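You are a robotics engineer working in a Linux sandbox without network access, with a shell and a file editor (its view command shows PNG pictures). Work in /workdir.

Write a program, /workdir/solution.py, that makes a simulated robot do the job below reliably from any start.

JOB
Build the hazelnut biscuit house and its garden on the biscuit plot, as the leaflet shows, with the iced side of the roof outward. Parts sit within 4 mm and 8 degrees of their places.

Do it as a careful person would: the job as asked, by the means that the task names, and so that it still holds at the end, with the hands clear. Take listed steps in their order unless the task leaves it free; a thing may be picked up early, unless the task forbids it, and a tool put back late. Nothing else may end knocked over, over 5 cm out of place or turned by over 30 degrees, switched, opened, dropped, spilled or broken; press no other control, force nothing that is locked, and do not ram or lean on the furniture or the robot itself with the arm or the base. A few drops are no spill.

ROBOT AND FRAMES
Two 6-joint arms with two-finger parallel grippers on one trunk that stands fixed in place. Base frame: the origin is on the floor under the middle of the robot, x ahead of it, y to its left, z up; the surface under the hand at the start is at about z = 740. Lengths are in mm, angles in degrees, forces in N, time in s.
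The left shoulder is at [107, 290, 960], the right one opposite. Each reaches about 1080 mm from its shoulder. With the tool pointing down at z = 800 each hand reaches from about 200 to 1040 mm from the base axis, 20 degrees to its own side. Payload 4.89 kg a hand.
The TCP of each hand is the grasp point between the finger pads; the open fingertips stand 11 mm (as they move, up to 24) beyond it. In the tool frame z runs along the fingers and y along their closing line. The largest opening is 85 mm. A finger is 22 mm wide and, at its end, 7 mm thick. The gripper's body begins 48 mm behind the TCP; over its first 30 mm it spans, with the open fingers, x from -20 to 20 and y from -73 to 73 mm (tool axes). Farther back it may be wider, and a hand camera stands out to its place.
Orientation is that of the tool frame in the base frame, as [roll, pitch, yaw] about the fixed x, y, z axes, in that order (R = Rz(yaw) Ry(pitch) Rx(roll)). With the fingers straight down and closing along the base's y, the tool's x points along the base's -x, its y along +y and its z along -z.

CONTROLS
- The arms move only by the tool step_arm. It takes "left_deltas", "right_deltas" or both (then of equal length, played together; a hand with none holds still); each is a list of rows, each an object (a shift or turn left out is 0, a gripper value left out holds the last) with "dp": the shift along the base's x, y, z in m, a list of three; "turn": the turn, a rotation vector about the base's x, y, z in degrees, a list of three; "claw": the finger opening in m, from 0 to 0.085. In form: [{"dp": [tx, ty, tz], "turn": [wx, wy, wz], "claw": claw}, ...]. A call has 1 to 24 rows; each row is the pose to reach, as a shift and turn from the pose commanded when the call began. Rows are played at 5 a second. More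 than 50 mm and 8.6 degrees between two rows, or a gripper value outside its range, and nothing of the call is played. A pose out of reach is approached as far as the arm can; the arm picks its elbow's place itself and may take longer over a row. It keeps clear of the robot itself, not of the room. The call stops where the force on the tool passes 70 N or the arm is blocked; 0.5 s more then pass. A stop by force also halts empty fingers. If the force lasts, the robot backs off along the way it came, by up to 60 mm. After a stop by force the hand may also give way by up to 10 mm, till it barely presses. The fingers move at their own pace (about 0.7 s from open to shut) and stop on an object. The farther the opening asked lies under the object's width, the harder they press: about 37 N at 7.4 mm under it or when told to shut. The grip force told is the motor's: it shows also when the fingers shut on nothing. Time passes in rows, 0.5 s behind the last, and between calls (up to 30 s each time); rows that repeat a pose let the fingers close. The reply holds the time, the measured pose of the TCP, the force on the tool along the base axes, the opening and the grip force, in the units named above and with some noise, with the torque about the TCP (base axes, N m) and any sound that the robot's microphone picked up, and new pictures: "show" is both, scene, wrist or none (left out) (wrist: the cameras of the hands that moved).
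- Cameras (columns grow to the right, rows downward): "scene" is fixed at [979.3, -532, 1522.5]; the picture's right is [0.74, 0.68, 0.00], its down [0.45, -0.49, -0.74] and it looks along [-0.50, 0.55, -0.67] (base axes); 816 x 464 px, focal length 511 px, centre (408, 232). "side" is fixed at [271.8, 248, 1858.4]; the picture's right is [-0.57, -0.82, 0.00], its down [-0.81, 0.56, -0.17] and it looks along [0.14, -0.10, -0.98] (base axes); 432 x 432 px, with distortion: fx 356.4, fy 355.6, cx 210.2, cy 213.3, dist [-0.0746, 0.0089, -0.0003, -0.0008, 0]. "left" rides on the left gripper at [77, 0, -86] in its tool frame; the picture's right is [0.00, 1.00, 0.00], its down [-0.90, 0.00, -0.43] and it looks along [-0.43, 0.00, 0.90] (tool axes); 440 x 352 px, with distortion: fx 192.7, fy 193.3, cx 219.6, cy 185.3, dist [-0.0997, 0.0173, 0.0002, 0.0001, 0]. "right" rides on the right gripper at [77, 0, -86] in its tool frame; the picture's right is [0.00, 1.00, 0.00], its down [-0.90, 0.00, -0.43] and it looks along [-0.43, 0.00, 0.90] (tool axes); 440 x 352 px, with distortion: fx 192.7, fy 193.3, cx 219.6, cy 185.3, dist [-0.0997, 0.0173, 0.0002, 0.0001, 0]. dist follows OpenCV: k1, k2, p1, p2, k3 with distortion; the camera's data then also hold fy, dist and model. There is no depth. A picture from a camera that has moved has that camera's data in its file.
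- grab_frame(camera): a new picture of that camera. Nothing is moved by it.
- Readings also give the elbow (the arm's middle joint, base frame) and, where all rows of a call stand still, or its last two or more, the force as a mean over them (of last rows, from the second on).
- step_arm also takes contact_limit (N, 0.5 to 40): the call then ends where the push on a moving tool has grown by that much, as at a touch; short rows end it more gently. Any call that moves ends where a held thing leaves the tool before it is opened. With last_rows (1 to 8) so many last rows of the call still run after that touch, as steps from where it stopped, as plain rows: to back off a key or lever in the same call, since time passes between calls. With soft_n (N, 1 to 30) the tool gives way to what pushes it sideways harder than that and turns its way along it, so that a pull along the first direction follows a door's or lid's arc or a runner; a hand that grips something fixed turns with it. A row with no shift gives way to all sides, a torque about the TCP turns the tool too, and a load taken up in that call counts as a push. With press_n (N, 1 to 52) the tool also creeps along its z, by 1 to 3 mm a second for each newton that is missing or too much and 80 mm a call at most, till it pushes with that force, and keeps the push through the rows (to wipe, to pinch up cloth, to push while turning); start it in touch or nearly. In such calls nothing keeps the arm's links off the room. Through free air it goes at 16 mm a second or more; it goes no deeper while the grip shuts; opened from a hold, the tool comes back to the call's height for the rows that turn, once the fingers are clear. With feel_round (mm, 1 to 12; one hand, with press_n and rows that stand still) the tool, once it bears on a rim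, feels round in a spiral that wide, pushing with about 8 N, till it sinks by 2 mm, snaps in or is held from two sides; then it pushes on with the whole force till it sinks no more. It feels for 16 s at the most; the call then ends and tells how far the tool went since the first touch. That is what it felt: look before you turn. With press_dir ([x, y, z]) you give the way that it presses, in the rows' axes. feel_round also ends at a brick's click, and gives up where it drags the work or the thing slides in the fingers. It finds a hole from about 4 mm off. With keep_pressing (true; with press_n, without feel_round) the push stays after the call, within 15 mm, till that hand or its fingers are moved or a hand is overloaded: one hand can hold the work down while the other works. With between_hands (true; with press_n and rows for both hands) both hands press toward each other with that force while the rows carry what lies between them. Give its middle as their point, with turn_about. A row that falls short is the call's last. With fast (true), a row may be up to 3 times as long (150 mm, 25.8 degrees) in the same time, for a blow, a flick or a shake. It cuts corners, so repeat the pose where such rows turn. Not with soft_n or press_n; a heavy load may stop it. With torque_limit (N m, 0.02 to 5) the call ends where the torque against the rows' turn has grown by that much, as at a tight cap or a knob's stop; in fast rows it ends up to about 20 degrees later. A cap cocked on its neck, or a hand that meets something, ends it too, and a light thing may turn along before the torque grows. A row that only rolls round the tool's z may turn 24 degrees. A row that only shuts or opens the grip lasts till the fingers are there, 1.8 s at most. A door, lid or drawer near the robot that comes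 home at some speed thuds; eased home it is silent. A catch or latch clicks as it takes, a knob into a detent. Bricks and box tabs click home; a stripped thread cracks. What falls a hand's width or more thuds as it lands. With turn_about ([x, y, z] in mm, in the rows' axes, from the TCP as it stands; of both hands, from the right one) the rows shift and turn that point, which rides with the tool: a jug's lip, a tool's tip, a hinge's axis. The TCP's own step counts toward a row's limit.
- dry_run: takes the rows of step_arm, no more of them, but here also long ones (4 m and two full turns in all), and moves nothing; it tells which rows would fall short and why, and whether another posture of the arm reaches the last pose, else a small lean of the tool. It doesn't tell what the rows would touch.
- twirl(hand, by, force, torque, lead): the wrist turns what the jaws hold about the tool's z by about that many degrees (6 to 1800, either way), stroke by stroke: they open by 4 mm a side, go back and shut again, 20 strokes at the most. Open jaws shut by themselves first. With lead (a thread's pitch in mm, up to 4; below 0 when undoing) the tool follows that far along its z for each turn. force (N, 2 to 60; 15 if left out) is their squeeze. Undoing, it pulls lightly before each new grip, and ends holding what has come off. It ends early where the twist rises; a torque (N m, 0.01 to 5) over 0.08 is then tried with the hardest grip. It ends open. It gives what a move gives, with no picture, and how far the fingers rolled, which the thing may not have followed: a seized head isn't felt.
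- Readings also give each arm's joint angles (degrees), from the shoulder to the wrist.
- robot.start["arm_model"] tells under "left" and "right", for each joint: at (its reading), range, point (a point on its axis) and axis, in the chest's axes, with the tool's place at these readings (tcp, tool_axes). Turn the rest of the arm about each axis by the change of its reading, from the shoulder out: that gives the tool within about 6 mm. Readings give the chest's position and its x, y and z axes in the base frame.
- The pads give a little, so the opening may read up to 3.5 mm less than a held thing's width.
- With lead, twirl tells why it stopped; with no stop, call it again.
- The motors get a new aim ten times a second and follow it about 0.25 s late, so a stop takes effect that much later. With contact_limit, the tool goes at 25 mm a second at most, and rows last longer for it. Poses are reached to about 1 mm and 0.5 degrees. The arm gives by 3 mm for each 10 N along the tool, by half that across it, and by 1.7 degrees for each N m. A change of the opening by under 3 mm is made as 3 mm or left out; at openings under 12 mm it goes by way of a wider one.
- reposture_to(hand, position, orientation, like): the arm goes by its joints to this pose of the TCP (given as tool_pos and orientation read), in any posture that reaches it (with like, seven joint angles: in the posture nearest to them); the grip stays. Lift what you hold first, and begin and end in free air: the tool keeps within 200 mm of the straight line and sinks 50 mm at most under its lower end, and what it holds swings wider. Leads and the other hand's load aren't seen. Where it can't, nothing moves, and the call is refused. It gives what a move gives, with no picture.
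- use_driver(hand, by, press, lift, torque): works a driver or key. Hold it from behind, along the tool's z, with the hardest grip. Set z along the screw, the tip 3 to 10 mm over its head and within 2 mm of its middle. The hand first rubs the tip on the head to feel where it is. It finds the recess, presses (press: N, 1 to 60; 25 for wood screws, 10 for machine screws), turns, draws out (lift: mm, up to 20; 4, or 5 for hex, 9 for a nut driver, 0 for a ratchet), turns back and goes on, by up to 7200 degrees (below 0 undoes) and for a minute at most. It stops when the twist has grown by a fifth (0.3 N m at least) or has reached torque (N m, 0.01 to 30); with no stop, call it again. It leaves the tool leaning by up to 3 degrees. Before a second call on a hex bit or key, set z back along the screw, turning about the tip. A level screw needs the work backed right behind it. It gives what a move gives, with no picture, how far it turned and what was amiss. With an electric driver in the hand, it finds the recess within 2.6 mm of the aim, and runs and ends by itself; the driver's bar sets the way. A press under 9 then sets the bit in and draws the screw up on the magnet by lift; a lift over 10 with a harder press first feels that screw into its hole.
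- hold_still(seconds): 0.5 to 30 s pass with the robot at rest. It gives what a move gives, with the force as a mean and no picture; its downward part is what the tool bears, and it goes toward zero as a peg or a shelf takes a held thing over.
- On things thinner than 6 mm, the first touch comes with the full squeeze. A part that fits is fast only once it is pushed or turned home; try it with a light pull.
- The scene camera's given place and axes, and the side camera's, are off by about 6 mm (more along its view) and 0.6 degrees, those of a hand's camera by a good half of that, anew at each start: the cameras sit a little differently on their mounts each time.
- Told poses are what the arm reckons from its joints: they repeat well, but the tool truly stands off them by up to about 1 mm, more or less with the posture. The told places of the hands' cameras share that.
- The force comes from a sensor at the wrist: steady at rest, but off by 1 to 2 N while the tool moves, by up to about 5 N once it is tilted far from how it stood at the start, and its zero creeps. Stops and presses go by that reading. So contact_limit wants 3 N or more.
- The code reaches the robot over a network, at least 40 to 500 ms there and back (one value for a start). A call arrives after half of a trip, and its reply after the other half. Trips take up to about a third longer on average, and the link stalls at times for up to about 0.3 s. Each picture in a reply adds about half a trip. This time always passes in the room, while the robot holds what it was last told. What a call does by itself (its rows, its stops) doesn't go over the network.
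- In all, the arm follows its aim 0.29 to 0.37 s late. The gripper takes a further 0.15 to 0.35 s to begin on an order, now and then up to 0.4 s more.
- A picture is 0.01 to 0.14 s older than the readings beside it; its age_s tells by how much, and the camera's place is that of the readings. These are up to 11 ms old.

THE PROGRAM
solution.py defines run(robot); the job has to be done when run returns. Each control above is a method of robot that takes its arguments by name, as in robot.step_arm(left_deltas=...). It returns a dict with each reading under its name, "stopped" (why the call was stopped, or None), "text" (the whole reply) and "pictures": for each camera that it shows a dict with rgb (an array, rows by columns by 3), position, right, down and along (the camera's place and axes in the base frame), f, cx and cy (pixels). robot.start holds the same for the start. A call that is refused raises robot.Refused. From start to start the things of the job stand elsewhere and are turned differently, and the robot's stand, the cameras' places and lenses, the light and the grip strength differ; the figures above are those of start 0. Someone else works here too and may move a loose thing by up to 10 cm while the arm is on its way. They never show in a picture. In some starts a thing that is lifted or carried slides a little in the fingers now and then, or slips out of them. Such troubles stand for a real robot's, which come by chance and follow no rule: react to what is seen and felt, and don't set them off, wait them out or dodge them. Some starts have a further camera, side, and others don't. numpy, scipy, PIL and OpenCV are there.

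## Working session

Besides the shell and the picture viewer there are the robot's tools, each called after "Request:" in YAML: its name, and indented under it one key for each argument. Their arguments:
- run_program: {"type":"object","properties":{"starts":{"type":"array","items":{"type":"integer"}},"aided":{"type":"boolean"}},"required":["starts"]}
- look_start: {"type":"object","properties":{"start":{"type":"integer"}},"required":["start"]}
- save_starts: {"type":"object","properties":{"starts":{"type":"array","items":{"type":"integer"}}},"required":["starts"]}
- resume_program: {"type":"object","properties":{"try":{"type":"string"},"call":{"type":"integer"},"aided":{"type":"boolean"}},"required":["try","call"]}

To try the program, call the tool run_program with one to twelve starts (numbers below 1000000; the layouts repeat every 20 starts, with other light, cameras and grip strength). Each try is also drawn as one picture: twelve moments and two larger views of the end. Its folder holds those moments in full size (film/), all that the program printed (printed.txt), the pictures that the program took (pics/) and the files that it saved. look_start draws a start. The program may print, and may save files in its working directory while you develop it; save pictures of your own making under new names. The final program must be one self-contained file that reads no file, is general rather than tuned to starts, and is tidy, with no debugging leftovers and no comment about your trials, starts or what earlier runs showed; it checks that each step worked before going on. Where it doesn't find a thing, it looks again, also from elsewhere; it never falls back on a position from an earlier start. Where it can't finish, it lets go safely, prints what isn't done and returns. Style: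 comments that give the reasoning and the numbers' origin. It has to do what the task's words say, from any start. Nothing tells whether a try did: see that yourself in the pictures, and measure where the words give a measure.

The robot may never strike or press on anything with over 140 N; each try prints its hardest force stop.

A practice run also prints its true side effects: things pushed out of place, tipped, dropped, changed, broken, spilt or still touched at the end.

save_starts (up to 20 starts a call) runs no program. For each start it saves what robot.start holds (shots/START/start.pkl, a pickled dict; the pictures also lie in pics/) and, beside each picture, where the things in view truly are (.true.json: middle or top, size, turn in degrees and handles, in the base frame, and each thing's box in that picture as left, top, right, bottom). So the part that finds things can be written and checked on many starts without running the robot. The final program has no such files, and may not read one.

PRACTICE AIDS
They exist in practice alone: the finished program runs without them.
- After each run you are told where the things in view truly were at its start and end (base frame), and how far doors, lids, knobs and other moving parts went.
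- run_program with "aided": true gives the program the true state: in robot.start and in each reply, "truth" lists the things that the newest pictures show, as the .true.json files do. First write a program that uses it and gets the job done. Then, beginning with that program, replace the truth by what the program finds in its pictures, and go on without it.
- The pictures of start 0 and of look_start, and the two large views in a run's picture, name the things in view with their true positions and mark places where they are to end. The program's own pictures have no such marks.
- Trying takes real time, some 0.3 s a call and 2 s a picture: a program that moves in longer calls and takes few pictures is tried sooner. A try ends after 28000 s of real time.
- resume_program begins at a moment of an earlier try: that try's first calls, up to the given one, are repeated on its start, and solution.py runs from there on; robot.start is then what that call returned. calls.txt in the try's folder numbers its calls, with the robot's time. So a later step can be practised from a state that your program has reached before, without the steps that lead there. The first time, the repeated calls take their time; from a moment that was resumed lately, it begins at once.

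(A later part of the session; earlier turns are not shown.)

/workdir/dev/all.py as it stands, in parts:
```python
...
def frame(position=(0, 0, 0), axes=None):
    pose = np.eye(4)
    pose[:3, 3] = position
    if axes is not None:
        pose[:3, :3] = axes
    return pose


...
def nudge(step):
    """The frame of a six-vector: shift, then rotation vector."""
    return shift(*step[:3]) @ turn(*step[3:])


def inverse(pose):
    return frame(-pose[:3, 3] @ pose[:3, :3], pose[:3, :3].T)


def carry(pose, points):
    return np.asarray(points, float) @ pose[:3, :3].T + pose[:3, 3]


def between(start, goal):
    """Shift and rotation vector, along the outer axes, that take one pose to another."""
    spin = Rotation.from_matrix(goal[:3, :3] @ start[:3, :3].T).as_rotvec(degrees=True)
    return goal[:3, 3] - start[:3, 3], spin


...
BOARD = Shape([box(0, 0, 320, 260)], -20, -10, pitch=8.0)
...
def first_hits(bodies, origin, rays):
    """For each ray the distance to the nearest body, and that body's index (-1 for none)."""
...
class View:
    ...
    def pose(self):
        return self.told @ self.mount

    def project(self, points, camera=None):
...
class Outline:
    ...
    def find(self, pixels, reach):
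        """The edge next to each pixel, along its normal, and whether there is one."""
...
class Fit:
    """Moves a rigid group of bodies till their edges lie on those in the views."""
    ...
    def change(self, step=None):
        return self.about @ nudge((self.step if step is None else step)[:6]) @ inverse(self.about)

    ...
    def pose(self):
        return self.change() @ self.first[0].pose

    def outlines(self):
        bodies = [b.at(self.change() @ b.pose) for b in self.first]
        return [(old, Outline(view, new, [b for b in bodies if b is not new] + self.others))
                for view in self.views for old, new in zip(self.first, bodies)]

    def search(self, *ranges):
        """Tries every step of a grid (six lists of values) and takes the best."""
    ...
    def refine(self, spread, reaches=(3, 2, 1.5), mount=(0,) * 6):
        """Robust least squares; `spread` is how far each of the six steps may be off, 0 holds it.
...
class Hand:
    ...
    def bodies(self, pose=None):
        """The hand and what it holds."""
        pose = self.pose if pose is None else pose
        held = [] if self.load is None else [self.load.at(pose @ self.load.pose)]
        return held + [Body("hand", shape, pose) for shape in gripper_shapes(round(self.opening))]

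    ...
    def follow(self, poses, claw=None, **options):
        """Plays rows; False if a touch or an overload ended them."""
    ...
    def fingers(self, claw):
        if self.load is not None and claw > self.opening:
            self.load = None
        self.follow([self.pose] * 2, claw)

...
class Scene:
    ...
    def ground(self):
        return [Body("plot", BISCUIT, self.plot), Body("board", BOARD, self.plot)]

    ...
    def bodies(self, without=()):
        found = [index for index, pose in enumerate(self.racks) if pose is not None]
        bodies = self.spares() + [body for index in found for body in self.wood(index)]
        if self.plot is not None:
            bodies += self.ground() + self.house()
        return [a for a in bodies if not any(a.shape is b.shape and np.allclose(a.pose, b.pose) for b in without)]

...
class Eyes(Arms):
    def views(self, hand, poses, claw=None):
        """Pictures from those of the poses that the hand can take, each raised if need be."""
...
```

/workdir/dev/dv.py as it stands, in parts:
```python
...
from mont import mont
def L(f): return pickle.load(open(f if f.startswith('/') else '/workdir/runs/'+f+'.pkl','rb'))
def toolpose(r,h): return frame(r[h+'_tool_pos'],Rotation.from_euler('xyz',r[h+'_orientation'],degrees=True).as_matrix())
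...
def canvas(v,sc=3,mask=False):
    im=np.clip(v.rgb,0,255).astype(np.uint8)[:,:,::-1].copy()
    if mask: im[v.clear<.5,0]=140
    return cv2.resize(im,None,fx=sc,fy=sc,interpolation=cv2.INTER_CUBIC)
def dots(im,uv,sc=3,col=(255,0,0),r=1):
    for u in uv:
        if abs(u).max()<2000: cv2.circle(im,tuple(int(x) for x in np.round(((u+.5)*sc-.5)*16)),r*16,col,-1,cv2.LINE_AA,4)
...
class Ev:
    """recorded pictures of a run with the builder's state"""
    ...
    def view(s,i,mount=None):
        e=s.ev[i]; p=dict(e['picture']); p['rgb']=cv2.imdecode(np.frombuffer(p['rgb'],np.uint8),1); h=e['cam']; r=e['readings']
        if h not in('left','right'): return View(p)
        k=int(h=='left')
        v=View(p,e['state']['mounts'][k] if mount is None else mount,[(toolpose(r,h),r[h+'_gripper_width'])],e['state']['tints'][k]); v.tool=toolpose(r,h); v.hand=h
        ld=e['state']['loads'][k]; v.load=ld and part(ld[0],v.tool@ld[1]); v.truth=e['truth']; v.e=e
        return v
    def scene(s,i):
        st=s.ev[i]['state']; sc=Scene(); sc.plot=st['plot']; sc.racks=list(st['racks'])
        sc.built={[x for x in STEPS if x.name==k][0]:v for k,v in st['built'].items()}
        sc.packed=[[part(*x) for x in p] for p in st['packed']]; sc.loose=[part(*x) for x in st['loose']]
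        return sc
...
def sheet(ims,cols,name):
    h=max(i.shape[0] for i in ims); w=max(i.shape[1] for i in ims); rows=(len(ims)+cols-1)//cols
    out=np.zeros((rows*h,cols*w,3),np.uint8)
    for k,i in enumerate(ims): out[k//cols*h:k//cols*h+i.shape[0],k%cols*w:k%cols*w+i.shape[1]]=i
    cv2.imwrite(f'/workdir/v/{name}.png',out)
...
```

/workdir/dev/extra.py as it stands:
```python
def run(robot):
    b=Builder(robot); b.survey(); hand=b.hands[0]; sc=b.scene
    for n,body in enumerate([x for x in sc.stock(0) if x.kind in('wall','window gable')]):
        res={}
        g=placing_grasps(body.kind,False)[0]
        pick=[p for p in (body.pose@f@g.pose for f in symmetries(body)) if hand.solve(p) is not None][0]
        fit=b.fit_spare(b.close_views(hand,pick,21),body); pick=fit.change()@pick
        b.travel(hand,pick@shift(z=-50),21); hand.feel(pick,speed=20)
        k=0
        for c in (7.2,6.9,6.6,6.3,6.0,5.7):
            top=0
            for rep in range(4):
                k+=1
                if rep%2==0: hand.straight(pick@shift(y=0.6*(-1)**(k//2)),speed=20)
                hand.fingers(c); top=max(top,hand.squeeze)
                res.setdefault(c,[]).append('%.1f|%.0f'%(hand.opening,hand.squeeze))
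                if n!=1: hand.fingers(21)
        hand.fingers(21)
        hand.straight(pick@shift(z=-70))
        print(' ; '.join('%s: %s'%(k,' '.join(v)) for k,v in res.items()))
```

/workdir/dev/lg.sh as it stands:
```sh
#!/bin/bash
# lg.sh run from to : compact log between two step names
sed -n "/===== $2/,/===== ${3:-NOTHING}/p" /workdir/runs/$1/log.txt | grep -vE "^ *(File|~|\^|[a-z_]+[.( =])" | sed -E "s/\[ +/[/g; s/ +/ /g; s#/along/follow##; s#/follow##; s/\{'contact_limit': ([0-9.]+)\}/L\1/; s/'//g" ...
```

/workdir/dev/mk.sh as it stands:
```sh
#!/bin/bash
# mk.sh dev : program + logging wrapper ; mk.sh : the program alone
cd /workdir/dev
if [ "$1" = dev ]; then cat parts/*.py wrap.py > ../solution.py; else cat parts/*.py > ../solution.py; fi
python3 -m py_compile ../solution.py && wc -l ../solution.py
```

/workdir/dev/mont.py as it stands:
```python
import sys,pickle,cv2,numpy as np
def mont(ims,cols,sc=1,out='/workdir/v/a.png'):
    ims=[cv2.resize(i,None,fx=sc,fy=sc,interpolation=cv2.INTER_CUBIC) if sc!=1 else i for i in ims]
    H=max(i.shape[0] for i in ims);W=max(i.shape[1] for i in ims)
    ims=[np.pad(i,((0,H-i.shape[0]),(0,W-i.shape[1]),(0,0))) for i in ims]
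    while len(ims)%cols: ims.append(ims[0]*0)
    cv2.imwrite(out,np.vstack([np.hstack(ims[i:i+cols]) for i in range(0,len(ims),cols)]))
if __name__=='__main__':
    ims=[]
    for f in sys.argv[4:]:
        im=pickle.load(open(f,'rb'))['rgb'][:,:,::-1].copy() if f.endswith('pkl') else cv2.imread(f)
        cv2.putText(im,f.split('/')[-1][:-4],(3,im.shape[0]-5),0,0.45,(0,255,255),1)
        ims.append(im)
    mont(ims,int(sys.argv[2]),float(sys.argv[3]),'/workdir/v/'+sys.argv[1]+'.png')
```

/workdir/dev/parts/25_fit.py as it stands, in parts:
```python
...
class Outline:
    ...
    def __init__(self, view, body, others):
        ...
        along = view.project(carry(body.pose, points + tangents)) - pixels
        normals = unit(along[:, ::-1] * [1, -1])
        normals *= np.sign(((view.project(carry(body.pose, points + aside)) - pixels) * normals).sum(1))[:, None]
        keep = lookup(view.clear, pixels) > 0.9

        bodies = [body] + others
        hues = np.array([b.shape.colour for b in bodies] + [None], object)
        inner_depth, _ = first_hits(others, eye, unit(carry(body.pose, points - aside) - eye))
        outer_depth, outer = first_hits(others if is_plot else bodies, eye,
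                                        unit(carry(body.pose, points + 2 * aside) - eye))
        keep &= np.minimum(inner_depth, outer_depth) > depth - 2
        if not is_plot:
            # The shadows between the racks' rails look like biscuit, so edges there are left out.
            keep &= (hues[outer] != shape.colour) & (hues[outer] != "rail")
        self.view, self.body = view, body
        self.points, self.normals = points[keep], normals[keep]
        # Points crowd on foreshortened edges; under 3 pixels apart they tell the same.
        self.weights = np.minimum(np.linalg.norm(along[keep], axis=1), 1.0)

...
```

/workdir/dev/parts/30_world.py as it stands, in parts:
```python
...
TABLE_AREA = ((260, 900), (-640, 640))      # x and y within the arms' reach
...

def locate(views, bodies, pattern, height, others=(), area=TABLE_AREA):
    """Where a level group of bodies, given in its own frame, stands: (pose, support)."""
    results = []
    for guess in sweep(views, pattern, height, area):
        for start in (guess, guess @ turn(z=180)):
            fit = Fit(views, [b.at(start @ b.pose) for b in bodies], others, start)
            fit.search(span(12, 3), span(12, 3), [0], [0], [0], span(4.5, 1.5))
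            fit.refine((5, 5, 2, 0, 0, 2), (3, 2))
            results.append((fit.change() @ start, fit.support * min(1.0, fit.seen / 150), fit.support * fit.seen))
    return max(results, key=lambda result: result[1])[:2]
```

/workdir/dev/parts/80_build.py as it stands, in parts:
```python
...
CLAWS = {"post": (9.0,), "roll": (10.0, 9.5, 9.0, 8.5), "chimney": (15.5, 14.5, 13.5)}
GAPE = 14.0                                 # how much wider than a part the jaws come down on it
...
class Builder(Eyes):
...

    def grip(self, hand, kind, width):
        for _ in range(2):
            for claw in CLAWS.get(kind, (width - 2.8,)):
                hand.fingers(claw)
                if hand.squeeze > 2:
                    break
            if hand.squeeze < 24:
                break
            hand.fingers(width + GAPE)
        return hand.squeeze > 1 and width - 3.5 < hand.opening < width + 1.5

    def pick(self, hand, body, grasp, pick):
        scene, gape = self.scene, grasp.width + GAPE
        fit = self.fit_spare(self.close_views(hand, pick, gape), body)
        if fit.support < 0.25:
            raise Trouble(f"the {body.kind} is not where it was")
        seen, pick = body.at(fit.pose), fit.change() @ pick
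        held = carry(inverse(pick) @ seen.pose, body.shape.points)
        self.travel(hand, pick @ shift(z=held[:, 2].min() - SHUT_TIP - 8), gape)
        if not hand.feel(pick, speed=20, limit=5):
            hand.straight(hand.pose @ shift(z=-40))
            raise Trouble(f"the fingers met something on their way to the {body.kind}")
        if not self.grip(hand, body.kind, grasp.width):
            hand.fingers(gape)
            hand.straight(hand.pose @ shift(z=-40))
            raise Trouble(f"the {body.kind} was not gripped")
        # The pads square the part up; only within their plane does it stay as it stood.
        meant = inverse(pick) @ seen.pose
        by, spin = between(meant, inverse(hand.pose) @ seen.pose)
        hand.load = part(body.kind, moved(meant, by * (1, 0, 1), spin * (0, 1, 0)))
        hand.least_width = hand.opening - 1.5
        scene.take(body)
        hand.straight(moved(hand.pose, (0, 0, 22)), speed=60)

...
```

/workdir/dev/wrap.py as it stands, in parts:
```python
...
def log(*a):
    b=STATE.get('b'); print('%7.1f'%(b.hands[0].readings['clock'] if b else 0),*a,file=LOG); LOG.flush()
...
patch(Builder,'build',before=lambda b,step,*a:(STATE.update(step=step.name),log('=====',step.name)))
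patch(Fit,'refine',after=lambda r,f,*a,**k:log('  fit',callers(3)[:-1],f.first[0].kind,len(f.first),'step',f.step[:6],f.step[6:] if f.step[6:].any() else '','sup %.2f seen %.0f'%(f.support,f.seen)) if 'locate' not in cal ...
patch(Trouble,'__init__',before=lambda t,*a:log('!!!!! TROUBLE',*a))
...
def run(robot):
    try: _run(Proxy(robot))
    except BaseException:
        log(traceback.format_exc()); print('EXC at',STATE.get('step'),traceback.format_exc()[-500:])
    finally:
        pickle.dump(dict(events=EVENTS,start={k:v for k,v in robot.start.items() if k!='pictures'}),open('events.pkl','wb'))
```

Request:
run_program:
  starts: [9,3]
  aided: true

```text
start 9: the program ran to its end; ended at 314 s after 214 calls; force stops 0; side effects: none; picture: runs/016_start9/film.png
truly, at the start (base frame, mm): biscuit plot middle [498.0, -70.0, 750.0], turned -90.0 degrees; biscuit wall middle [369.0, -391.0, 785.0], turned -89.0 degrees; window gable middle [624.0, -385.0, 808.0], turned -89.0 degrees; roof panel middle [522.0, -387.0, 796.0], turned 68.0 degrees; fir tree foot middle [574.0, 285.0, 775.0], turned -90.0 degrees; fir tree crown middle [625.0, 285.0, 786.0], turned -90.0 degrees; gate post middle [421.0, 315.0, 776.0], turned -90.0 degrees; biscuit wall middle [420.0, -389.0, 785.0], turned -89.0 degrees; doorway gable middle [573.0, -386.0, 808.0], turned -89.0 degrees; roof panel middle [471.0, -388.0, 796.0], turned 68.0 degrees; fir tree foot middle [574.0, 185.0, 775.0], turned -90.0 degrees; fir tree crown middle [625.0, 185.0, 786.0], turned -90.0 degrees; gate post middle [370.0, 315.0, 776.0], turned -90.0 degrees; biscuit fence middle [523.0, 285.0, 768.0], turned -90.0 degrees; biscuit fence middle [523.0, 185.0, 768.0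], turned -90.0 degrees; biscuit fence middle [472.0, 285.0, 768.0], turned -90.0 degrees
truly, at the end (base frame, mm): biscuit plot middle [498.0, -70.0, 750.0], turned -90.0 degrees; biscuit wall middle [369.0, -391.0, 785.0], turned -89.0 degrees; window gable middle [625.0, -385.0, 808.0], turned -89.0 degrees; roof panel middle [522.0, -387.0, 796.0], turned 68.0 degrees; fir tree foot middle [574.0, 285.0, 775.0], turned -90.0 degrees; fir tree crown middle [625.0, 285.0, 786.0], turned -90.0 degrees; gate post middle [421.0, 315.0, 776.0], turned -90.0 degrees; biscuit wall middle [420.0, -389.0, 785.0], turned -89.0 degrees; doorway gable middle [573.0, -386.0, 808.0], turned -89.0 degrees; roof panel middle [471.0, -388.0, 796.0], turned 68.0 degrees; fir tree foot middle [574.0, 185.0, 775.0], turned -90.0 degrees; fir tree crown middle [625.0, 185.0, 786.0], turned -90.0 degrees; gate post middle [370.0, 315.0, 776.0], turned -90.0 degrees; biscuit fence middle [523.0, 285.0, 768.0], turned -90.0 degrees; biscuit fence middle [523.0, 185.0, 768.0], turned -90.0 degrees; biscuit fence middle [472.0, 285.0, 768.0], turned -90.0 degrees
7.2: 7.2|0 8.0|0 6.8|1 7.5|0 ; 6.9: 7.5|0 7.2|0 6.8|1 8.0|0 ; 6.6: 6.8|3 7.5|0 7.2|0 6.8|1 ; 6.3: 6.8|3 6.8|4 6.8|4 6.8|4 ; 6.0: 6.8|4 6.8|4 6.8|4 6.8|4 ; 5.7: 6.8|4 6.8|4 6.8|4 6.8|4
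7.2: 7.5|0 7.5|0 7.2|0 7.2|0 ; 6.9: 7.5|0 7.5|0 7.2|0 7.2|0 ; 6.6: 7.5|0 7.5|0 7.2|0 7.2|0 ; 6.3: 7.2|0 7.2|0 7.2|0 7.2|0 ; 6.0: 7.2|0 7.2|0 7.2|0 7.2|0 ; 5.7: 6.8|22 6.8|21 6.8|22 6.8|22
7.2: 8.0|0 8.0|0 8.0|0 8.0|0 ; 6.9: 8.0|0 7.5|0 7.5|0 7.2|0 ; 6.6: 6.8|1 6.8|3 6.8|3 6.8|4 ; 6.3: 6.8|3 6.8|4 6.8|3 6.8|4 ; 6.0: 6.8|3 6.8|4 6.8|3 6.8|3 ; 5.7: 6.8|3 6.8|4 6.8|4 6.8|3

start 3: the program ran to its end; ended at 402 s after 214 calls; force stops 0; side effects: none; picture: runs/016_start3/film.png
truly, at the start (base frame, mm): biscuit plot middle [515.0, -68.0, 750.0], turned -97.0 degrees; biscuit wall middle [370.0, -409.0, 785.0], turned -82.0 degrees; window gable middle [623.0, -375.0, 808.0], turned -82.0 degrees; roof panel middle [521.0, -389.0, 796.0], turned 74.0 degrees; fir tree foot middle [575.0, 285.0, 775.0], turned -90.0 degrees; fir tree crown middle [626.0, 285.0, 786.0], turned -90.0 degrees; gate post middle [422.0, 315.0, 776.0], turned -90.0 degrees; biscuit wall middle [420.0, -402.0, 785.0], turned -82.0 degrees; doorway gable middle [572.0, -382.0, 808.0], turned -82.0 degrees; roof panel middle [471.0, -395.0, 796.0], turned 74.0 degrees; fir tree foot middle [575.0, 185.0, 775.0], turned -90.0 degrees; fir tree crown middle [626.0, 185.0, 786.0], turned -90.0 degrees; gate post middle [371.0, 315.0, 776.0], turned -90.0 degrees; biscuit fence middle [524.0, 285.0, 768.0], turned -90.0 degrees; biscuit fence middle [524.0, 185.0, 768.0], turned -90.0 degrees; biscuit fence middle [473.0, 285.0, 768.0], turned -90.0 degrees
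truly, at the end (base frame, mm): biscuit plot middle [515.0, -68.0, 750.0], turned -97.0 degrees; biscuit wall middle [370.0, -408.0, 785.0], turned -83.0 degrees; window gable middle [620.0, -376.0, 808.0], turned -83.0 degrees; roof panel middle [522.0, -389.0, 796.0], turned 76.0 degrees; fir tree foot middle [575.0, 285.0, 775.0], turned -90.0 degrees; fir tree crown middle [626.0, 285.0, 786.0], turned -90.0 degrees; gate post middle [422.0, 315.0, 776.0], turned -90.0 degrees; biscuit wall middle [420.0, -402.0, 785.0], turned -83.0 degrees; doorway gable middle [572.0, -382.0, 808.0], turned -82.0 degrees; roof panel middle [466.0, -396.0, 796.0], turned -172.0 degrees; fir tree foot middle [575.0, 185.0, 775.0], turned -90.0 degrees; fir tree crown middle [626.0, 185.0, 786.0], turned -90.0 degrees; gate post middle [371.0, 315.0, 776.0], turned -90.0 degrees; biscuit fence middle [524.0, 285.0, 768.0], turned -90.0 degrees; biscuit fence middle [524.0, 185.0, 768.0], turned -90.0 degrees; biscuit fence middle [473.0, 285.0, 768.0], turned -90.0 degrees
7.2: 7.1|1 7.1|2 8.2|0 8.2|0 ; 6.9: 7.1|3 7.5|0 7.1|0 6.8|3 ; 6.6: 6.8|5 7.1|0 6.8|1 6.8|4 ; 6.3: 6.8|5 7.1|0 6.8|2 6.8|4 ; 6.0: 6.8|5 6.8|6 6.8|6 5.4|33 ; 5.7: 6.1|0 6.1|0 6.1|0 6.1|0
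7.2: 8.2|0 8.2|0 8.2|0 8.2|0 ; 6.9: 8.2|0 8.2|0 8.2|0 8.2|0 ; 6.6: 8.2|0 8.2|0 8.2|0 8.2|0 ; 6.3: 8.2|0 8.2|0 8.2|0 8.2|0 ; 6.0: 6.8|3 6.8|2 6.8|3 6.8|3 ; 5.7: 6.8|2 6.8|2 6.8|3 6.8|3
7.2: 7.5|0 7.1|0 6.8|2 8.2|0 ; 6.9: 7.5|0 7.5|0 7.1|0 7.1|1 ; 6.6: 6.8|3 6.8|5 6.8|5 7.5|0 ; 6.3: 7.1|0 6.8|2 6.8|4 6.8|4 ; 6.0: 6.8|5 6.8|5 6.8|5 6.8|5 ; 5.7: 6.8|5 6.8|5 6.8|5 6.8|4
```

```bash
cd /workdir/dev; rm extra.py; cat > sub.py <<'E'
def sub(f,a,b):
    f='/workdir/dev/parts/'+f
    s=open(f).read(); assert a in s,(f,a); open(f,'w').write(s.replace(a,b,1))
def cut(f,a,b,new):
    f='/workdir/dev/parts/'+f
    s=open(f).read(); i=s.index(a); j=s.index(b,i) if b else len(s); open(f,'w').write(s[:i]+new+s[j:])
E
python3 - <<'E'
from sub import *
cut('80_build.py','    def grip(','    def pick(','''    def grip(self, hand, kind, width):
        """Closes the jaws a little more at each try, till they hold the part lightly."""
        for claw in CLAWS.get(kind, width - np.array([0.8, 0.9, 1.0, 1.3, 2.2, 2.2])):
            hand.fingers(claw)
            if 2.5 < hand.squeeze < 24:
                return width - 3.5 < hand.opening < width + 1.5
            hand.fingers(width + GAPE)
        return False

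''')
sub('80_build.py','''        meant = inverse(pick) @ seen.pose
        by, spin = between(meant, inverse(hand.pose) @ seen.pose)
''','''        meant = inverse(grasp.pose)
        by, spin = between(meant, inverse(hand.pose) @ pick @ meant)
''')
E
./mk.sh dev
```

```text
1469 ../solution.py
```

Request:
run_program:
  starts: [0,3,9]
  aided: true

```text
start 0: the program ran to its end; ended at 322 s after 174 calls; force stops 0; side effects: none; picture: runs/017_start0/film.png
truly, at the start (base frame, mm): biscuit plot middle [512.0, -41.0, 750.0], turned 179.0 degrees; biscuit wall middle [382.0, -300.0, 785.0], turned -86.0 degrees; window gable middle [637.0, -284.0, 808.0], turned -86.0 degrees; roof panel middle [535.0, -291.0, 796.0], turned 70.0 degrees; fir tree foot middle [578.0, 338.0, 775.0], turned -91.0 degrees; fir tree crown middle [629.0, 336.0, 786.0], turned -91.0 degrees; gate post middle [426.0, 371.0, 776.0], turned -91.0 degrees; biscuit wall middle [433.0, -297.0, 785.0], turned -86.0 degrees; doorway gable middle [586.0, -287.0, 808.0], turned -86.0 degrees; roof panel middle [484.0, -294.0, 796.0], turned 70.0 degrees; fir tree foot middle [576.0, 238.0, 775.0], turned -91.0 degrees; fir tree crown middle [627.0, 237.0, 786.0], turned -91.0 degrees; gate post middle [375.0, 373.0, 776.0], turned -91.0 degrees; biscuit fence middle [527.0, 339.0, 768.0], turned -91.0 degrees; biscuit fence middle [525.0, 239.0, 768.0], turned -91.0 degrees; biscuit fence middle [476.0, 340.0, 768.0], turned -91.0 degrees
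truly, at the end (base frame, mm): biscuit plot middle [512.0, -41.0, 750.0], turned 179.0 degrees; biscuit wall middle [560.0, -57.0, 788.0], turned -91.0 degrees; window gable middle [512.0, -102.0, 820.0], turned -1.0 degrees; roof panel middle [551.0, -56.0, 847.0], turned 179.0 degrees; fir tree foot middle [579.0, 338.0, 775.0], turned -91.0 degrees; fir tree crown middle [630.0, 336.0, 786.0], turned -91.0 degrees; gate post middle [426.0, 371.0, 776.0], turned -91.0 degrees; biscuit wall middle [464.0, -55.0, 788.0], turned -91.0 degrees; doorway gable middle [514.0, -9.0, 820.0], turned -1.0 degrees; roof panel middle [474.0, -55.0, 847.0], turned -1.0 degrees; fir tree foot middle [576.0, 238.0, 775.0], turned -91.0 degrees; fir tree crown middle [627.0, 237.0, 786.0], turned -91.0 degrees; gate post middle [375.0, 373.0, 776.0], turned -91.0 degrees; biscuit fence middle [528.0, 339.0, 768.0], turned -91.0 degrees; biscuit fence middle [525.0, 239.0, 768.0], turned -91.0 degrees; biscuit fence middle [477.0, 340.0, 768.0], turned -91.0 degrees
EXC at ridge roll  "solution.py", line 1358, in bring
    hand.along(self.scene.obstacles().low_way(hand, pose, self.scene.boards()), 120)
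    ~~~~~~~~~~^^^^^^^^^^^^^^^^^^^^^^^^^^^^^^^^^^^^^^^^^^^^^^^^^^^^^^^^^^^^^^^^^^^^^^
  File "solution.py", line 780, in along
    if not self.follow(rows + rows[-1:], claw):
           ~~~~~~~~~~~^^^^^^^^^^^^^^^^^^^^^^^^
  File "solution.py", line 773, in follow
    raise Dropped(f"the {kind} slipped out of the fingers")
<run_path>.Dropped: the roll slipped out of the fingers

start 3: the program ran to its end; ended at 459 s after 200 calls; force stops 0; side effects: house chimney is still touched; picture: runs/017_start3/film.png
truly, at the start (base frame, mm): biscuit plot middle [515.0, -68.0, 750.0], turned -97.0 degrees; biscuit wall middle [370.0, -409.0, 785.0], turned -82.0 degrees; window gable middle [623.0, -375.0, 808.0], turned -82.0 degrees; roof panel middle [521.0, -389.0, 796.0], turned 74.0 degrees; fir tree foot middle [575.0, 285.0, 775.0], turned -90.0 degrees; fir tree crown middle [626.0, 285.0, 786.0], turned -90.0 degrees; gate post middle [422.0, 315.0, 776.0], turned -90.0 degrees; biscuit wall middle [420.0, -402.0, 785.0], turned -82.0 degrees; doorway gable middle [572.0, -382.0, 808.0], turned -82.0 degrees; roof panel middle [471.0, -395.0, 796.0], turned 74.0 degrees; fir tree foot middle [575.0, 185.0, 775.0], turned -90.0 degrees; fir tree crown middle [626.0, 185.0, 786.0], turned -90.0 degrees; gate post middle [371.0, 315.0, 776.0], turned -90.0 degrees; biscuit fence middle [524.0, 285.0, 768.0], turned -90.0 degrees; biscuit fence middle [524.0, 185.0, 768.0], turned -90.0 degrees; biscuit fence middle [473.0, 285.0, 768.0], turned -90.0 degrees
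truly, at the end (base frame, mm): biscuit plot middle [515.0, -68.0, 750.0], turned -97.0 degrees; biscuit wall middle [537.0, -21.0, 788.0], turned -7.0 degrees; window gable middle [575.0, -74.0, 820.0], turned -98.0 degrees; roof panel middle [534.0, -30.0, 847.0], turned -97.0 degrees; fir tree foot middle [575.0, 285.0, 775.0], turned -90.0 degrees; fir tree crown middle [626.0, 285.0, 786.0], turned -90.0 degrees; gate post middle [422.0, 315.0, 776.0], turned -90.0 degrees; biscuit wall middle [524.0, -116.0, 788.0], turned -7.0 degrees; doorway gable middle [484.0, -62.0, 820.0], turned -98.0 degrees; roof panel middle [515.0, -185.0, 763.0], turned 83.0 degrees; fir tree foot middle [575.0, 185.0, 775.0], turned -90.0 degrees; fir tree crown middle [626.0, 185.0, 786.0], turned -90.0 degrees; gate post middle [371.0, 315.0, 776.0], turned -90.0 degrees; biscuit fence middle [524.0, 285.0, 768.0], turned -90.0 degrees; biscuit fence middle [524.0, 185.0, 768.0], turned -90.0 degrees; biscuit fence middle [473.0, 285.0, 768.0], turned -90.0 degrees
EXC at chimney lution.py", line 1415, in run
    builder.build(step)
    ~~~~~~~~~~~~~^^^^^^
  File "solution.py", line 1451, in wrapped
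    r=old(self,*a,**k)
  File "solution.py", line 1404, in build
    self.insert(hand, step, target)
    ~~~~~~~~~~~^^^^^^^^^^^^^^^^^^^^
  File "solution.py", line 1372, in insert
    self.sight_plot(hand)
    ~~~~~~~~~~~~~~~^^^^^^
  File "solution.py", line 1367, in sight_plot
    raise Trouble("the plot is not where it was")
<run_path>.Trouble: the plot is not where it was

start 9: the program ran to its end; ended at 699 s after 373 calls; force stops 0; side effects: house post0 is still touched; picture: runs/017_start9/film.png
truly, at the start (base frame, mm): biscuit plot middle [498.0, -70.0, 750.0], turned -90.0 degrees; biscuit wall middle [369.0, -391.0, 785.0], turned -89.0 degrees; window gable middle [624.0, -385.0, 808.0], turned -89.0 degrees; roof panel middle [522.0, -387.0, 796.0], turned 68.0 degrees; fir tree foot middle [574.0, 285.0, 775.0], turned -90.0 degrees; fir tree crown middle [625.0, 285.0, 786.0], turned -90.0 degrees; gate post middle [421.0, 315.0, 776.0], turned -90.0 degrees; biscuit wall middle [420.0, -389.0, 785.0], turned -89.0 degrees; doorway gable middle [573.0, -386.0, 808.0], turned -89.0 degrees; roof panel middle [471.0, -388.0, 796.0], turned 68.0 degrees; fir tree foot middle [574.0, 185.0, 775.0], turned -90.0 degrees; fir tree crown middle [625.0, 185.0, 786.0], turned -90.0 degrees; gate post middle [370.0, 315.0, 776.0], turned -90.0 degrees; biscuit fence middle [523.0, 285.0, 768.0], turned -90.0 degrees; biscuit fence middle [523.0, 185.0, 768.0], turned -90.0 degrees; biscuit fence middle [472.0, 285.0, 768.0], turned -90.0 degrees
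truly, at the end (base frame, mm): biscuit plot middle [498.0, -70.0, 750.0], turned -90.0 degrees; biscuit wall middle [512.0, -22.0, 788.0], turned 0.0 degrees; window gable middle [559.0, -69.0, 820.0], turned -90.0 degrees; roof panel middle [513.0, -30.0, 847.0], turned -90.0 degrees; fir tree foot middle [557.0, 43.0, 778.0], turned -90.0 degrees; fir tree crown middle [557.0, 43.0, 798.0], turned 180.0 degrees; gate post middle [400.0, -43.0, 789.0], turned -90.0 degrees; biscuit wall middle [513.0, -118.0, 788.0], turned 0.0 degrees; doorway gable middle [466.0, -69.0, 820.0], turned -90.0 degrees; roof panel middle [513.0, -107.0, 847.0], turned 90.0 degrees; fir tree foot middle [558.0, -182.0, 778.0], turned -90.0 degrees; fir tree crown middle [558.0, -181.0, 798.0], turned 0.0 degrees; gate post middle [370.0, 315.0, 776.0], turned -90.0 degrees; biscuit fence middle [398.0, 15.0, 771.0], turned -90.0 degrees; biscuit fence middle [397.0, -155.0, 771.0], turned -90.0 degrees; biscuit fence middle [463.0, 63.0, 771.0], turned 0.0 degrees
EXC at left gate post e "solution.py", line 1415, in run
    builder.build(step)
    ~~~~~~~~~~~~~^^^^^^
  File "solution.py", line 1451, in wrapped
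    r=old(self,*a,**k)
  File "solution.py", line 1404, in build
    self.insert(hand, step, target)
    ~~~~~~~~~~~^^^^^^^^^^^^^^^^^^^^
  File "solution.py", line 1385, in insert
    self.watch(hand)
    ~~~~~~~~~~^^^^^^
  File "solution.py", line 1281, in watch
    raise Trouble("the held part is not clearly seen")
<run_path>.Trouble: the held part is not clearly seen
```

```bash
cd /workdir/dev; cat > sm.py <<'E'
# sm.py run... : one line per step
import sys,re,glob
for r in sys.argv[1:]:
  for d in sorted(glob.glob('/workdir/runs/'+r)):
    out=d.split('/')[-1]
    for l in open(d+'/log.txt'):
        m=re.search(r'===== (.*)',l)
        if m: out+='\n%s %s:'%(l.split()[0].split('.')[0],m.group(1)); continue
        m=re.search(r"fit \[(.*?)\] (.*?) (\d+) step \[(.*?)\].*sup (\S+) seen (\d+)",l)
        if m and '\n' in out:
            v=[float(x) for x in m.group(4).split()]
            tag={'plot':'P'}.get(m.group(2),'W' if 'watch' in m.group(1) else 'f')
            big=max(map(abs,v))>(1.5)
            out+=' %s(%s%s/%s)'%(tag,','.join('%.0f'%x if abs(x)>9 else '%.1f'%x for x in v).replace('-0.0','0').replace('0.0','0')+' ' if big else '',m.group(5).lstrip('0'),m.group(6)); continue
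        m=re.search(r'grip/fingers.* w (\S+) (\S+)',l)
        if m and float(m.group(1))<19: out+=' g%s|%.0f'%(m.group(1),float(m.group(2))); continue
        m=re.search(r'#(\d+) (.) (\S*)feel/follow.* F \[(.*?)\] w \S+ \S+ (.*)',l)
        if m and (m.group(5).strip() or 'insert' in m.group(3)): out+=' %s%s%s'%(m.group(2),'ins' if 'insert' in m.group(3) else m.group(3),'!%.0f'%float(m.group(4).split()[2]) if m.group(5).strip() else ''); continue
        m=re.search(r'(TROUBLE|NOTE) (.*)',l)
        if m: out+=' <<%s>>'%m.group(2)
    print(out)
E
sed -i "s/log('  fit',callers(3)\[:-1\]/log('  fit',callers(3)/" wrap.py; python3 sm.py '017*'
```

```text
017_start0
61 left wall: f(.94/142) g6.8|3 P(.88/346) rins f(.94/190)
93 right wall: f(.98/134) g6.8|4 P(.85/314) rins f(.93/182)
120 doorway gable: f(.66/121) g6.8|5 P(.97/261) rins rins f(.78/137)
158 window gable: f(.86/112) g6.8|4 P(.96/255) rins rins f(.74/136)
199 door: f(.56/33) g6.8|2 g6.8|3 P(-1.0,2.6,-2.8,-0.1,-0.1,0.2 .68/258) lins f(0.5,1.0,-2.7,-0.1,0.2,-0.3 .68/36)
236 left roof panel: f(.91/129) g6.8|1 g6.8|3 P(0.9,-2.4,0.2,0,0,0 .85/125) rins f(.67/167)
276 right roof panel: f(.82/128) g6.8|4 P(.76/170) rins f(.84/159)
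302 ridge roll: f(0,-3.4,-1.7,-0.1,-0.1,0 .84/158) g8.8|6 <<the roll slipped out of the fingers>>
017_start3
75 left wall: f(.84/133) g7.1|0 g6.8|3 P(.89/345) rins f(.85/185)
119 right wall: f(.83/137) g6.8|4 P(.86/311) rins!0 P(.72/180) f(.97/94) rins f(.82/183)
165 doorway gable: f(.41/122) g6.8|6 P(.92/276) rins rins f(.60/128)
209 window gable: f(-1.5,0.1,-0.4,0.1,0,0.1 .76/116) g6.8|5 P(.91/261) rins rins f(.59/141)
253 door: f(.88/35) g6.8|3 P(2.5,1.2,-0.6,-0.1,-0.1,0.1 .59/280) lins!0 P(.66/175) f(1.2,0,-2.0,0,2.5,0 .58/12) lins f(.88/45)
308 left roof panel: f(.81/132) g6.8|4 P(-2.2,-2.4,0.1,0,0,-0.1 .89/134) rins f(-0.4,-0.1,-2.2,-0.3,-0.2,-0.3 .68/162)
355 right roof panel: f(.77/131) g6.8|5 P(0,1.8,0.3,0,0,0.2 .77/174) rins!2 f(.13/174)
390 ridge roll: f(.84/158) g8.8|7 P(2.1,-0.2,-0.7,0,0,-0.1 .79/293) lins f(-0.1,2.7,0.5,-0.1,-0.1,-0.1 .50/188)
428 chimney: f(.79/66) g17.7|9 P(-1.8,0.1,0.1,0,0,-0.1 .49/186) <<the plot is not where it was>>
017_start9
61 left wall: f(.90/138) g6.8|0 g6.8|2 g6.8|3 P(.88/347) rins f(.90/169)
100 right wall: f(.91/135) g6.8|4 P(.87/311) rins f(.84/187)
129 doorway gable: f(.58/120) g6.8|5 P(.94/273) rins rins f(.67/137)
166 window gable: f(.78/113) g6.8|3 P(.92/262) rins rins f(.70/138)
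201 door: f(.90/34) g6.8|5 P(.69/247) lins f(.82/44)
236 left roof panel: f(.86/133) g7.2|0 g6.8|2 g6.8|4 P(.87/124) rins f(.70/159)
279 right roof panel: f(.82/130) g6.8|4 P(.76/172) rins f(-0.2,-0.7,-1.6,-0.1,0.3,0.3 .84/157)
307 ridge roll: f(0.1,-1.2,1.7,0.1,-0.1,0 .87/160) g8.8|8 P(.98/280) lins f(.99/186)
338 chimney: f(.81/65) g18.0|6 P(0.6,1.5,-0.2,0,0,0.1 .80/185) rins f(-0.1,0.1,-1.6,0.7,0.5,0.3 .84/64)
374 left fir foot: f(.87/53) g6.8|4 P(0.3,-1.6,-0.1,0,0,-0.1 .58/108) lins f(.74/81)
406 right fir foot: f(.77/60) g6.8|4 P(-1.8,0.7,-0.2,0,0,0.1 .87/108) lins f(.82/82)
440 left fir crown: f(.78/56) g6.8|3 P(1.00/137) lins lins f(.77/75)
476 right fir crown: f(.85/54) g6.8|3 P(1.00/142) lins lins f(.67/71)
510 left side fence: f(.89/54) g6.8|3 P(.98/119) lins f(0.3,0.4,-2.4,-0.2,-0.1,0.4 .93/56)
543 right side fence: f(.78/53) g6.8|4 P(.76/58) lins!0 P(.38/111) f(0.3,0,-2.2,0,-3.6,0 .87/29) lins!0 P(.35/99) f(1.4,0,-0.1,0,-5.3,0 .86/25) lins f(1.8,-0.1,-1.5,-0.2,0.1,0 .95/62)
595 left front fence: f(1.00/53) g6.8|4 P(.79/81) lins f(0.3,-0.2,-1.7,0.1,-0.2,-0.3 .96/60)
629 right front fence: f(.82/57) g6.8|4 P(.79/81) lins f(0.5,-0.4,-1.8,-0.1,0,-0.2 .96/59)
663 left gate post: f(.71/35) g12.0|6 P(.78/144) lins!-0 P(.86/83) f(-0.5,0,-6.4,0,12,0 .64/7) lins!-0 P(.82/67) f(-4.0,0,-10,0,-15,0 .00/0) <<the held part is not clearly seen>>
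```

```bash
cd /workdir/dev; cat > pf.py <<'E'
from dv import *
def idx(E,step,by,k=0): return [i for i,e in enumerate(E.ev) if e['step']==step and by in e['by']][k]
def overlay(fit,sc=2,vi=0):
    v=fit.views[vi]; im=canvas(v,sc)
    for old,o in fit.outlines():
        if o.view is not v or not len(o.points): continue
        p=v.project(carry(fit.change()@old.pose,o.points),v.pose@nudge(fit.step[6:])); e,f=o.find(p,1.5); ok=f&(np.linalg.norm(e-p,axis=1)<1)
        dots(im,p[ok],sc,(0,160,0)); dots(im,p[~ok],sc,(255,0,255))
    return im
def plotfit(E,i):
    v=E.view(i); s=E.scene(i); plot=s.ground()[:1]
    return Fit([v],plot,s.bodies(plot)+([v.load] if v.load else []),s.plot).refine((3,3,1,.15,.15,1),(5,3,2,1.5))
E
cat > t.py <<'E'
from pf import *
ims=[]
for r,st in (('017_start0','door'),('017_start3','door'),('017_start3','chimney'),('017_start9','left fir foot')):
    E=Ev(r); f=plotfit(E,idx(E,st,'sight_plot')); ims.append(overlay(f)); print(f.step[:6],f.support)
print(E.ev[5]['truth'][0])
sheet(ims,2,'a')
E
python3 t.py; ./lg.sh 017_start0 "ridge" | grep -v "travel\|picture"
```

```text
[-1.03  2.61 -2.75 -0.1  -0.09  0.22] 0.6776042468642677
[ 2.49  1.16 -0.58 -0.06 -0.05  0.07] 0.5862627045188589
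[-1.84  0.12  0.06  0.01 -0.   -0.05] 0.4917526441793818
[ 0.27 -1.58 -0.13 -0.01 -0.01 -0.05] 0.5766665160670955
{'name': 'biscuit plot', 'centre': [498.0, -70.0, 750.0], 'size': [320.0, 260.0, 20.0], 'yaw': -90.0, 'tilt': 0, 'foot_top_z': [740.0, 760.0]}
 302.4 ===== ridge roll
 312.5 fit [build, pick] roll 1 step [-0.01 -3.38 -1.66 -0.09 -0.08 0. ] sup 0.84 seen 158
 314.6 #171 l pick/feel 5 dp [0.51 -0.15 -18.28] L5 -> [372.3 262.3 781.4] [-179.7 0.3 88.6] F [0.4 0.1 0.4] w 26.4 0.0 
 316.2 #172 l grip/fingers 2 dp [0. 0. 0.] -> [372.3 262.3 781.4] [-179.7 0.3 88.6] F [0.6 0.2 0.7] w 8.8 6.1 
 317.9 #173 l straight 3 dp [0. 0. 22.] -> [372.5 262.3 803.1] [-179.7 0.3 88.6] F [0.7 0. -0.2] w 8.8 6.1 
 319.2 #174 l bring 20 dp [138.79 -318.41 122.68] -> [431.4 128.1 827.9] [-179.8 0.1 89.1] F [0.9 0.6 0.3] w 9.5 0.0 stopped in row 9 (left hand): the held thing left the tool; the commanded
 321.7 !!!!! TROUBLE the roll slipped out of the fingers
 321.7 Traceback (most recent call last):
 try: _run(Proxy(robot))
<run_path>.Dropped: the roll slipped out of the fingers
```

View /workdir/v/a.png

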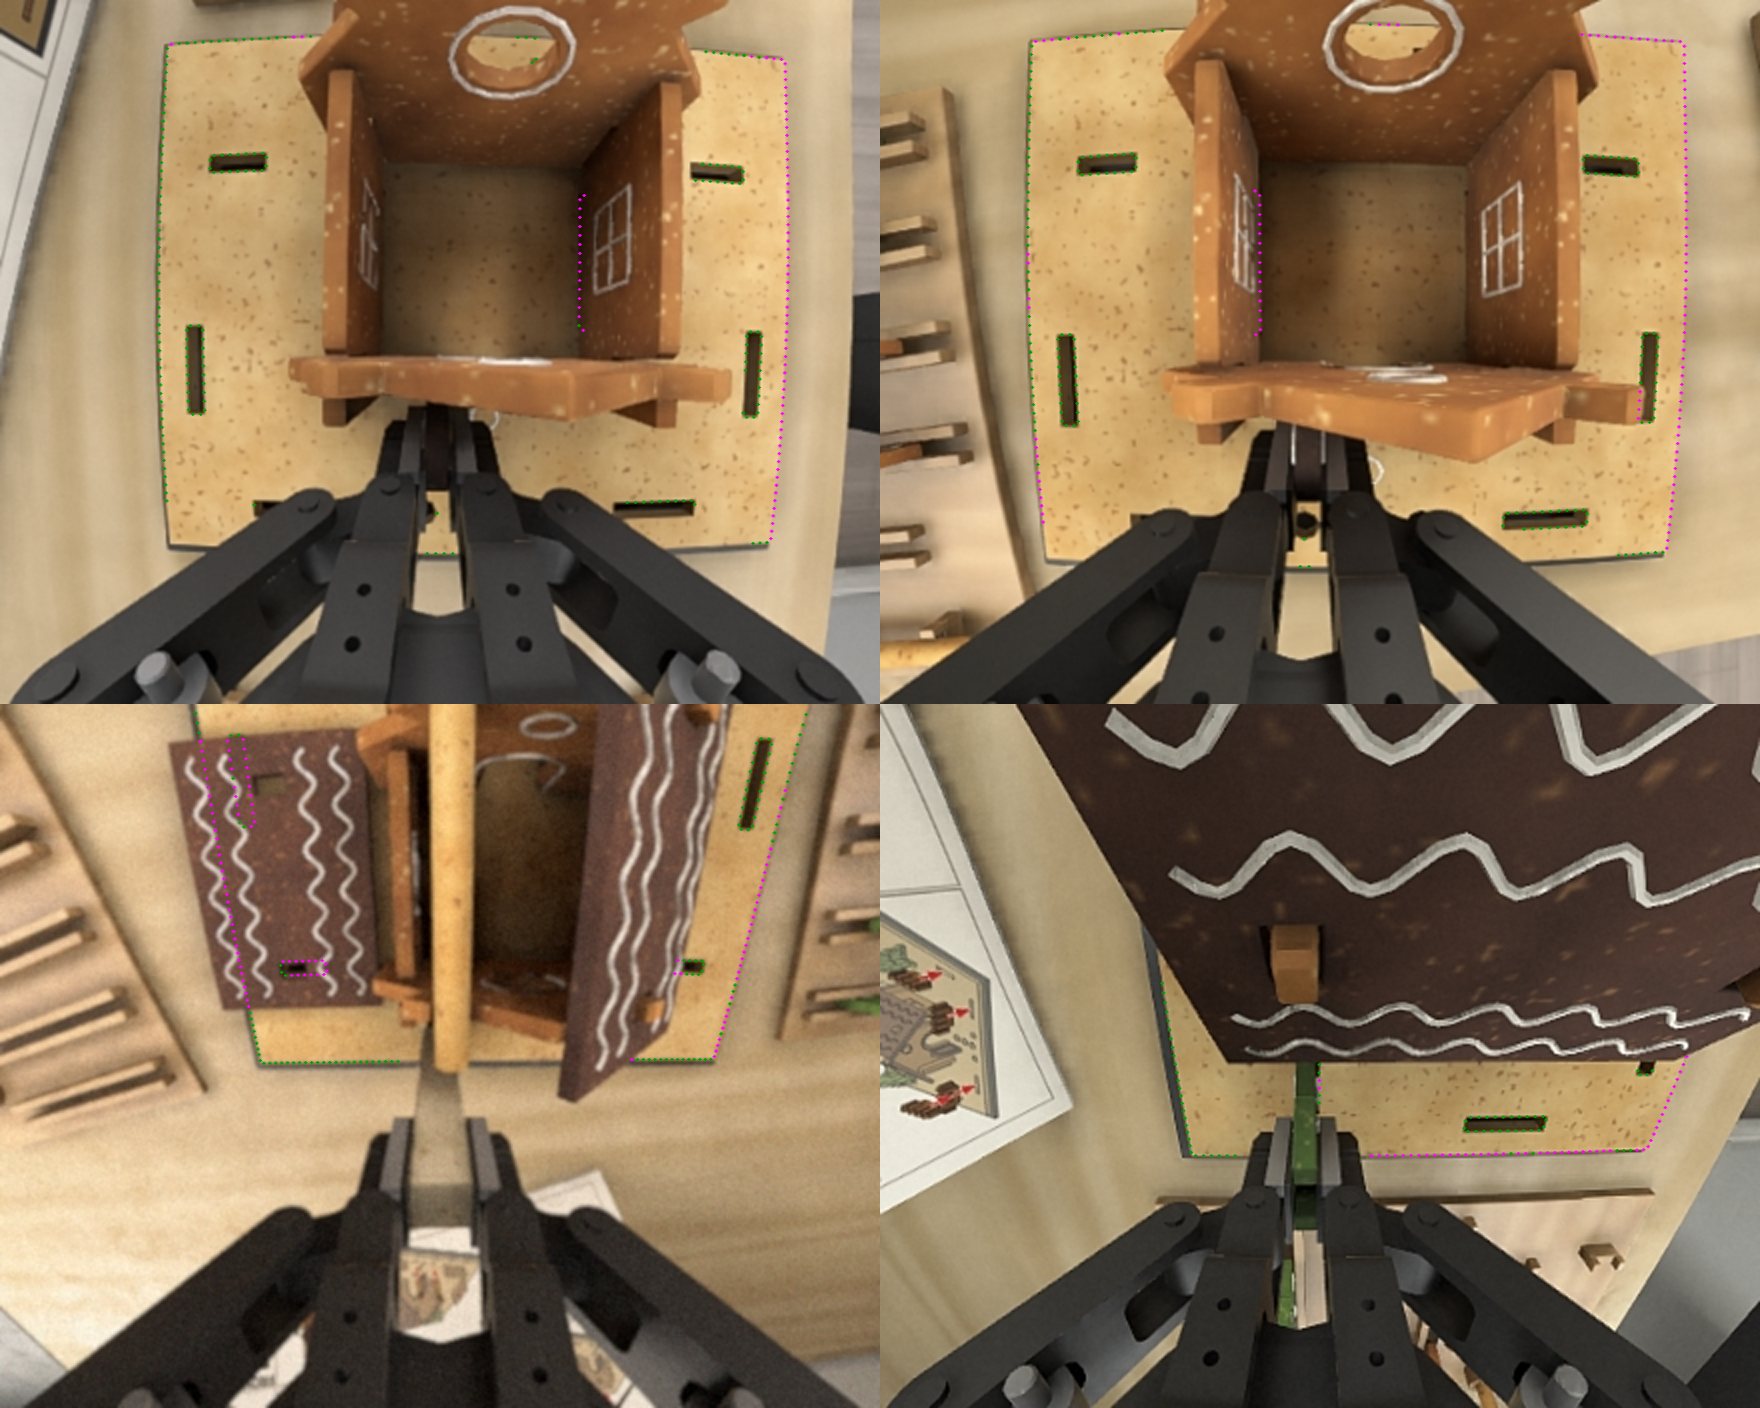

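```bash
cd /workdir/dev; python3 - <<'E'
from sub import *
sub('25_fit.py','''        if not is_plot:
            # The shadows''','''        if is_plot:                                 # only against the dark board is a rim sharp
            keep &= np.array([b.shape is BOARD for b in others] + [False])[outer]
        else:
            # The shadows''')
sub('25_fit.py','''        outer_depth, outer = first_hits(others if is_plot else bodies, eye,''','''        outer_depth, outer = first_hits(others if is_plot else bodies, eye,''')
sub('30_world.py','''def locate(views, bodies, pattern, height, others=(), area=TABLE_AREA):
    """Where a level group of bodies, given in its own frame, stands: (pose, support)."""''','''def locate(views, bodies, pattern, height, others=(), area=TABLE_AREA):
    """Where a level group of bodies, given in its own frame, stands: (pose, support)."""''')
E
grep -n "locate(" parts/*.py; cat > t.py <<'E'
from pf import *
for r in sys.argv[1:]:
    E=Ev(r); n=len(E.ev)
    for cam in ('left','right'):
        print(r,cam)
        for i,e in enumerate(E.ev):
            if e['cam']!=cam or not ('calibrate' in e['by'] or 'sight_plot' in e['by']): continue
            v=E.view(i,E.ev[-1]['state']['mounts'][cam=='left']); s=E.scene(i); s.plot=E.scene(17).plot; plot=s.ground()[:1]
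            f=Fit([v],plot,s.bodies(plot)+([v.load] if v.load else []),frame(v.tool[:3,3]+24*v.tool[:3,2] if v.load else s.plot[:3,3])).refine((3,3,3,.5,.5,1),(5,3,2,1.5))
            print('  ',i,e['step'],v.tool[:3,3].round(),(v.tool[:3,2]).round(1),f.step[:6].round(1),'%.2f/%d'%(f.support,f.seen))
E
python3 t.py 017_start0
```

```text
parts/30_world.py:103:def locate(views, bodies, pattern, height, others=(), area=TABLE_AREA):
parts/75_look.py:20:        scene.plot, support = locate(views, [Body("plot", BISCUIT, np.eye(4))], plot_pattern(), PLOT_TOP)
parts/75_look.py:22:            scene.racks[index], support = locate(views, parts, parts_pattern(parts), RACK_FLOOR)
017_start0 left
   0 None [516. -84. 938.] [ 0. -0. -1.] [ 1.  -1.7 -3.5 -0.1 -0.2  0.3] 1.00/381
   1 None [547. -11. 929.] [-0.  -0.3 -0.9] [ 1.2 -2.4 -3.3 -0.2 -0.   0.3] 1.00/255
   2 None [497. -42. 932.] [ 0.3  0.  -0.9] [ 2.3 -1.6 -3.1 -0.1 -0.1  0.3] 1.00/256
   3 None [565. -42. 879.] [ 0. -0. -1.] [ 1.1 -1.7 -3.4  0.1 -0.1  0.3] 1.00/286
   4 None [547. -72. 928.] [ 0.   0.3 -0.9] [ 1.2 -0.4 -3.7  0.1  0.   0.3] 0.99/280
   5 None [516.  -0. 938.] [-0. -0. -1.] [ 1.5 -1.9 -3.5 -0.   0.1  0.3] 1.00/375
   38 door [532.  20. 819.] [-0.  -0.4 -0.9] [ 1.2 -3.1 -2.8  0.1  0.3  0.2] 0.99/152
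017_start0 right
   8 None [512. -83. 941.] [ 0.  0. -1.] [-0.1 -0.3  0.1  0.2 -0.2 -0. ] 1.00/368
   9 None [543. -11. 932.] [ 0.  -0.3 -0.9] [-0.1  0.1 -0.2 -0.1 -0.  -0. ] 1.00/240
   10 None [494. -41. 936.] [ 0.3 -0.  -0.9] [ 0.  -0.2  0.2  0.   0.1 -0. ] 1.00/263
   11 None [563. -42. 882.] [-0.  0. -1.] [-0.1  0.1  0.2  0.1 -0.1 -0. ] 1.00/292
   12 None [543. -72. 932.] [ 0.   0.3 -0.9] [ 0.  -0.1 -0.  -0.1  0.   0. ] 1.00/247
   13 None [513.  -0. 942.] [-0. -0. -1.] [ 0.   0.1 -0.3 -0.  -0.1 -0. ] 1.00/362
   18 left wall [559. -56. 836.] [ 0. -0. -1.] [-0.4 -0.7  0.   0.2 -0.1  0. ] 1.00/304
   23 right wall [463. -55. 843.] [ 0.  0. -1.] [-0.6 -0.6  0.3  0.  -0.1  0. ] 1.00/268
   28 doorway gable [512.  -9. 945.] [-0. -0. -1.] [-0.5  0.1 -0.1 -0.  -0.1 -0. ] 1.00/254
   33 window gable [ 511. -101.  945.] [-0.  0. -1.] [ 0.  -0.6  0.   0.1  0.  -0. ] 1.00/194
   43 left roof panel [540. -59. 898.] [ 0.7 -0.  -0.7] [ 0.  -0.7  0.3  0.1  0.   0.2] 1.00/106
   48 right roof panel [485. -56. 914.] [-0.6  0.  -0.8] [-0.2 -0.2 -0.  -0.  -0.1 -0.1] 1.00/121
```

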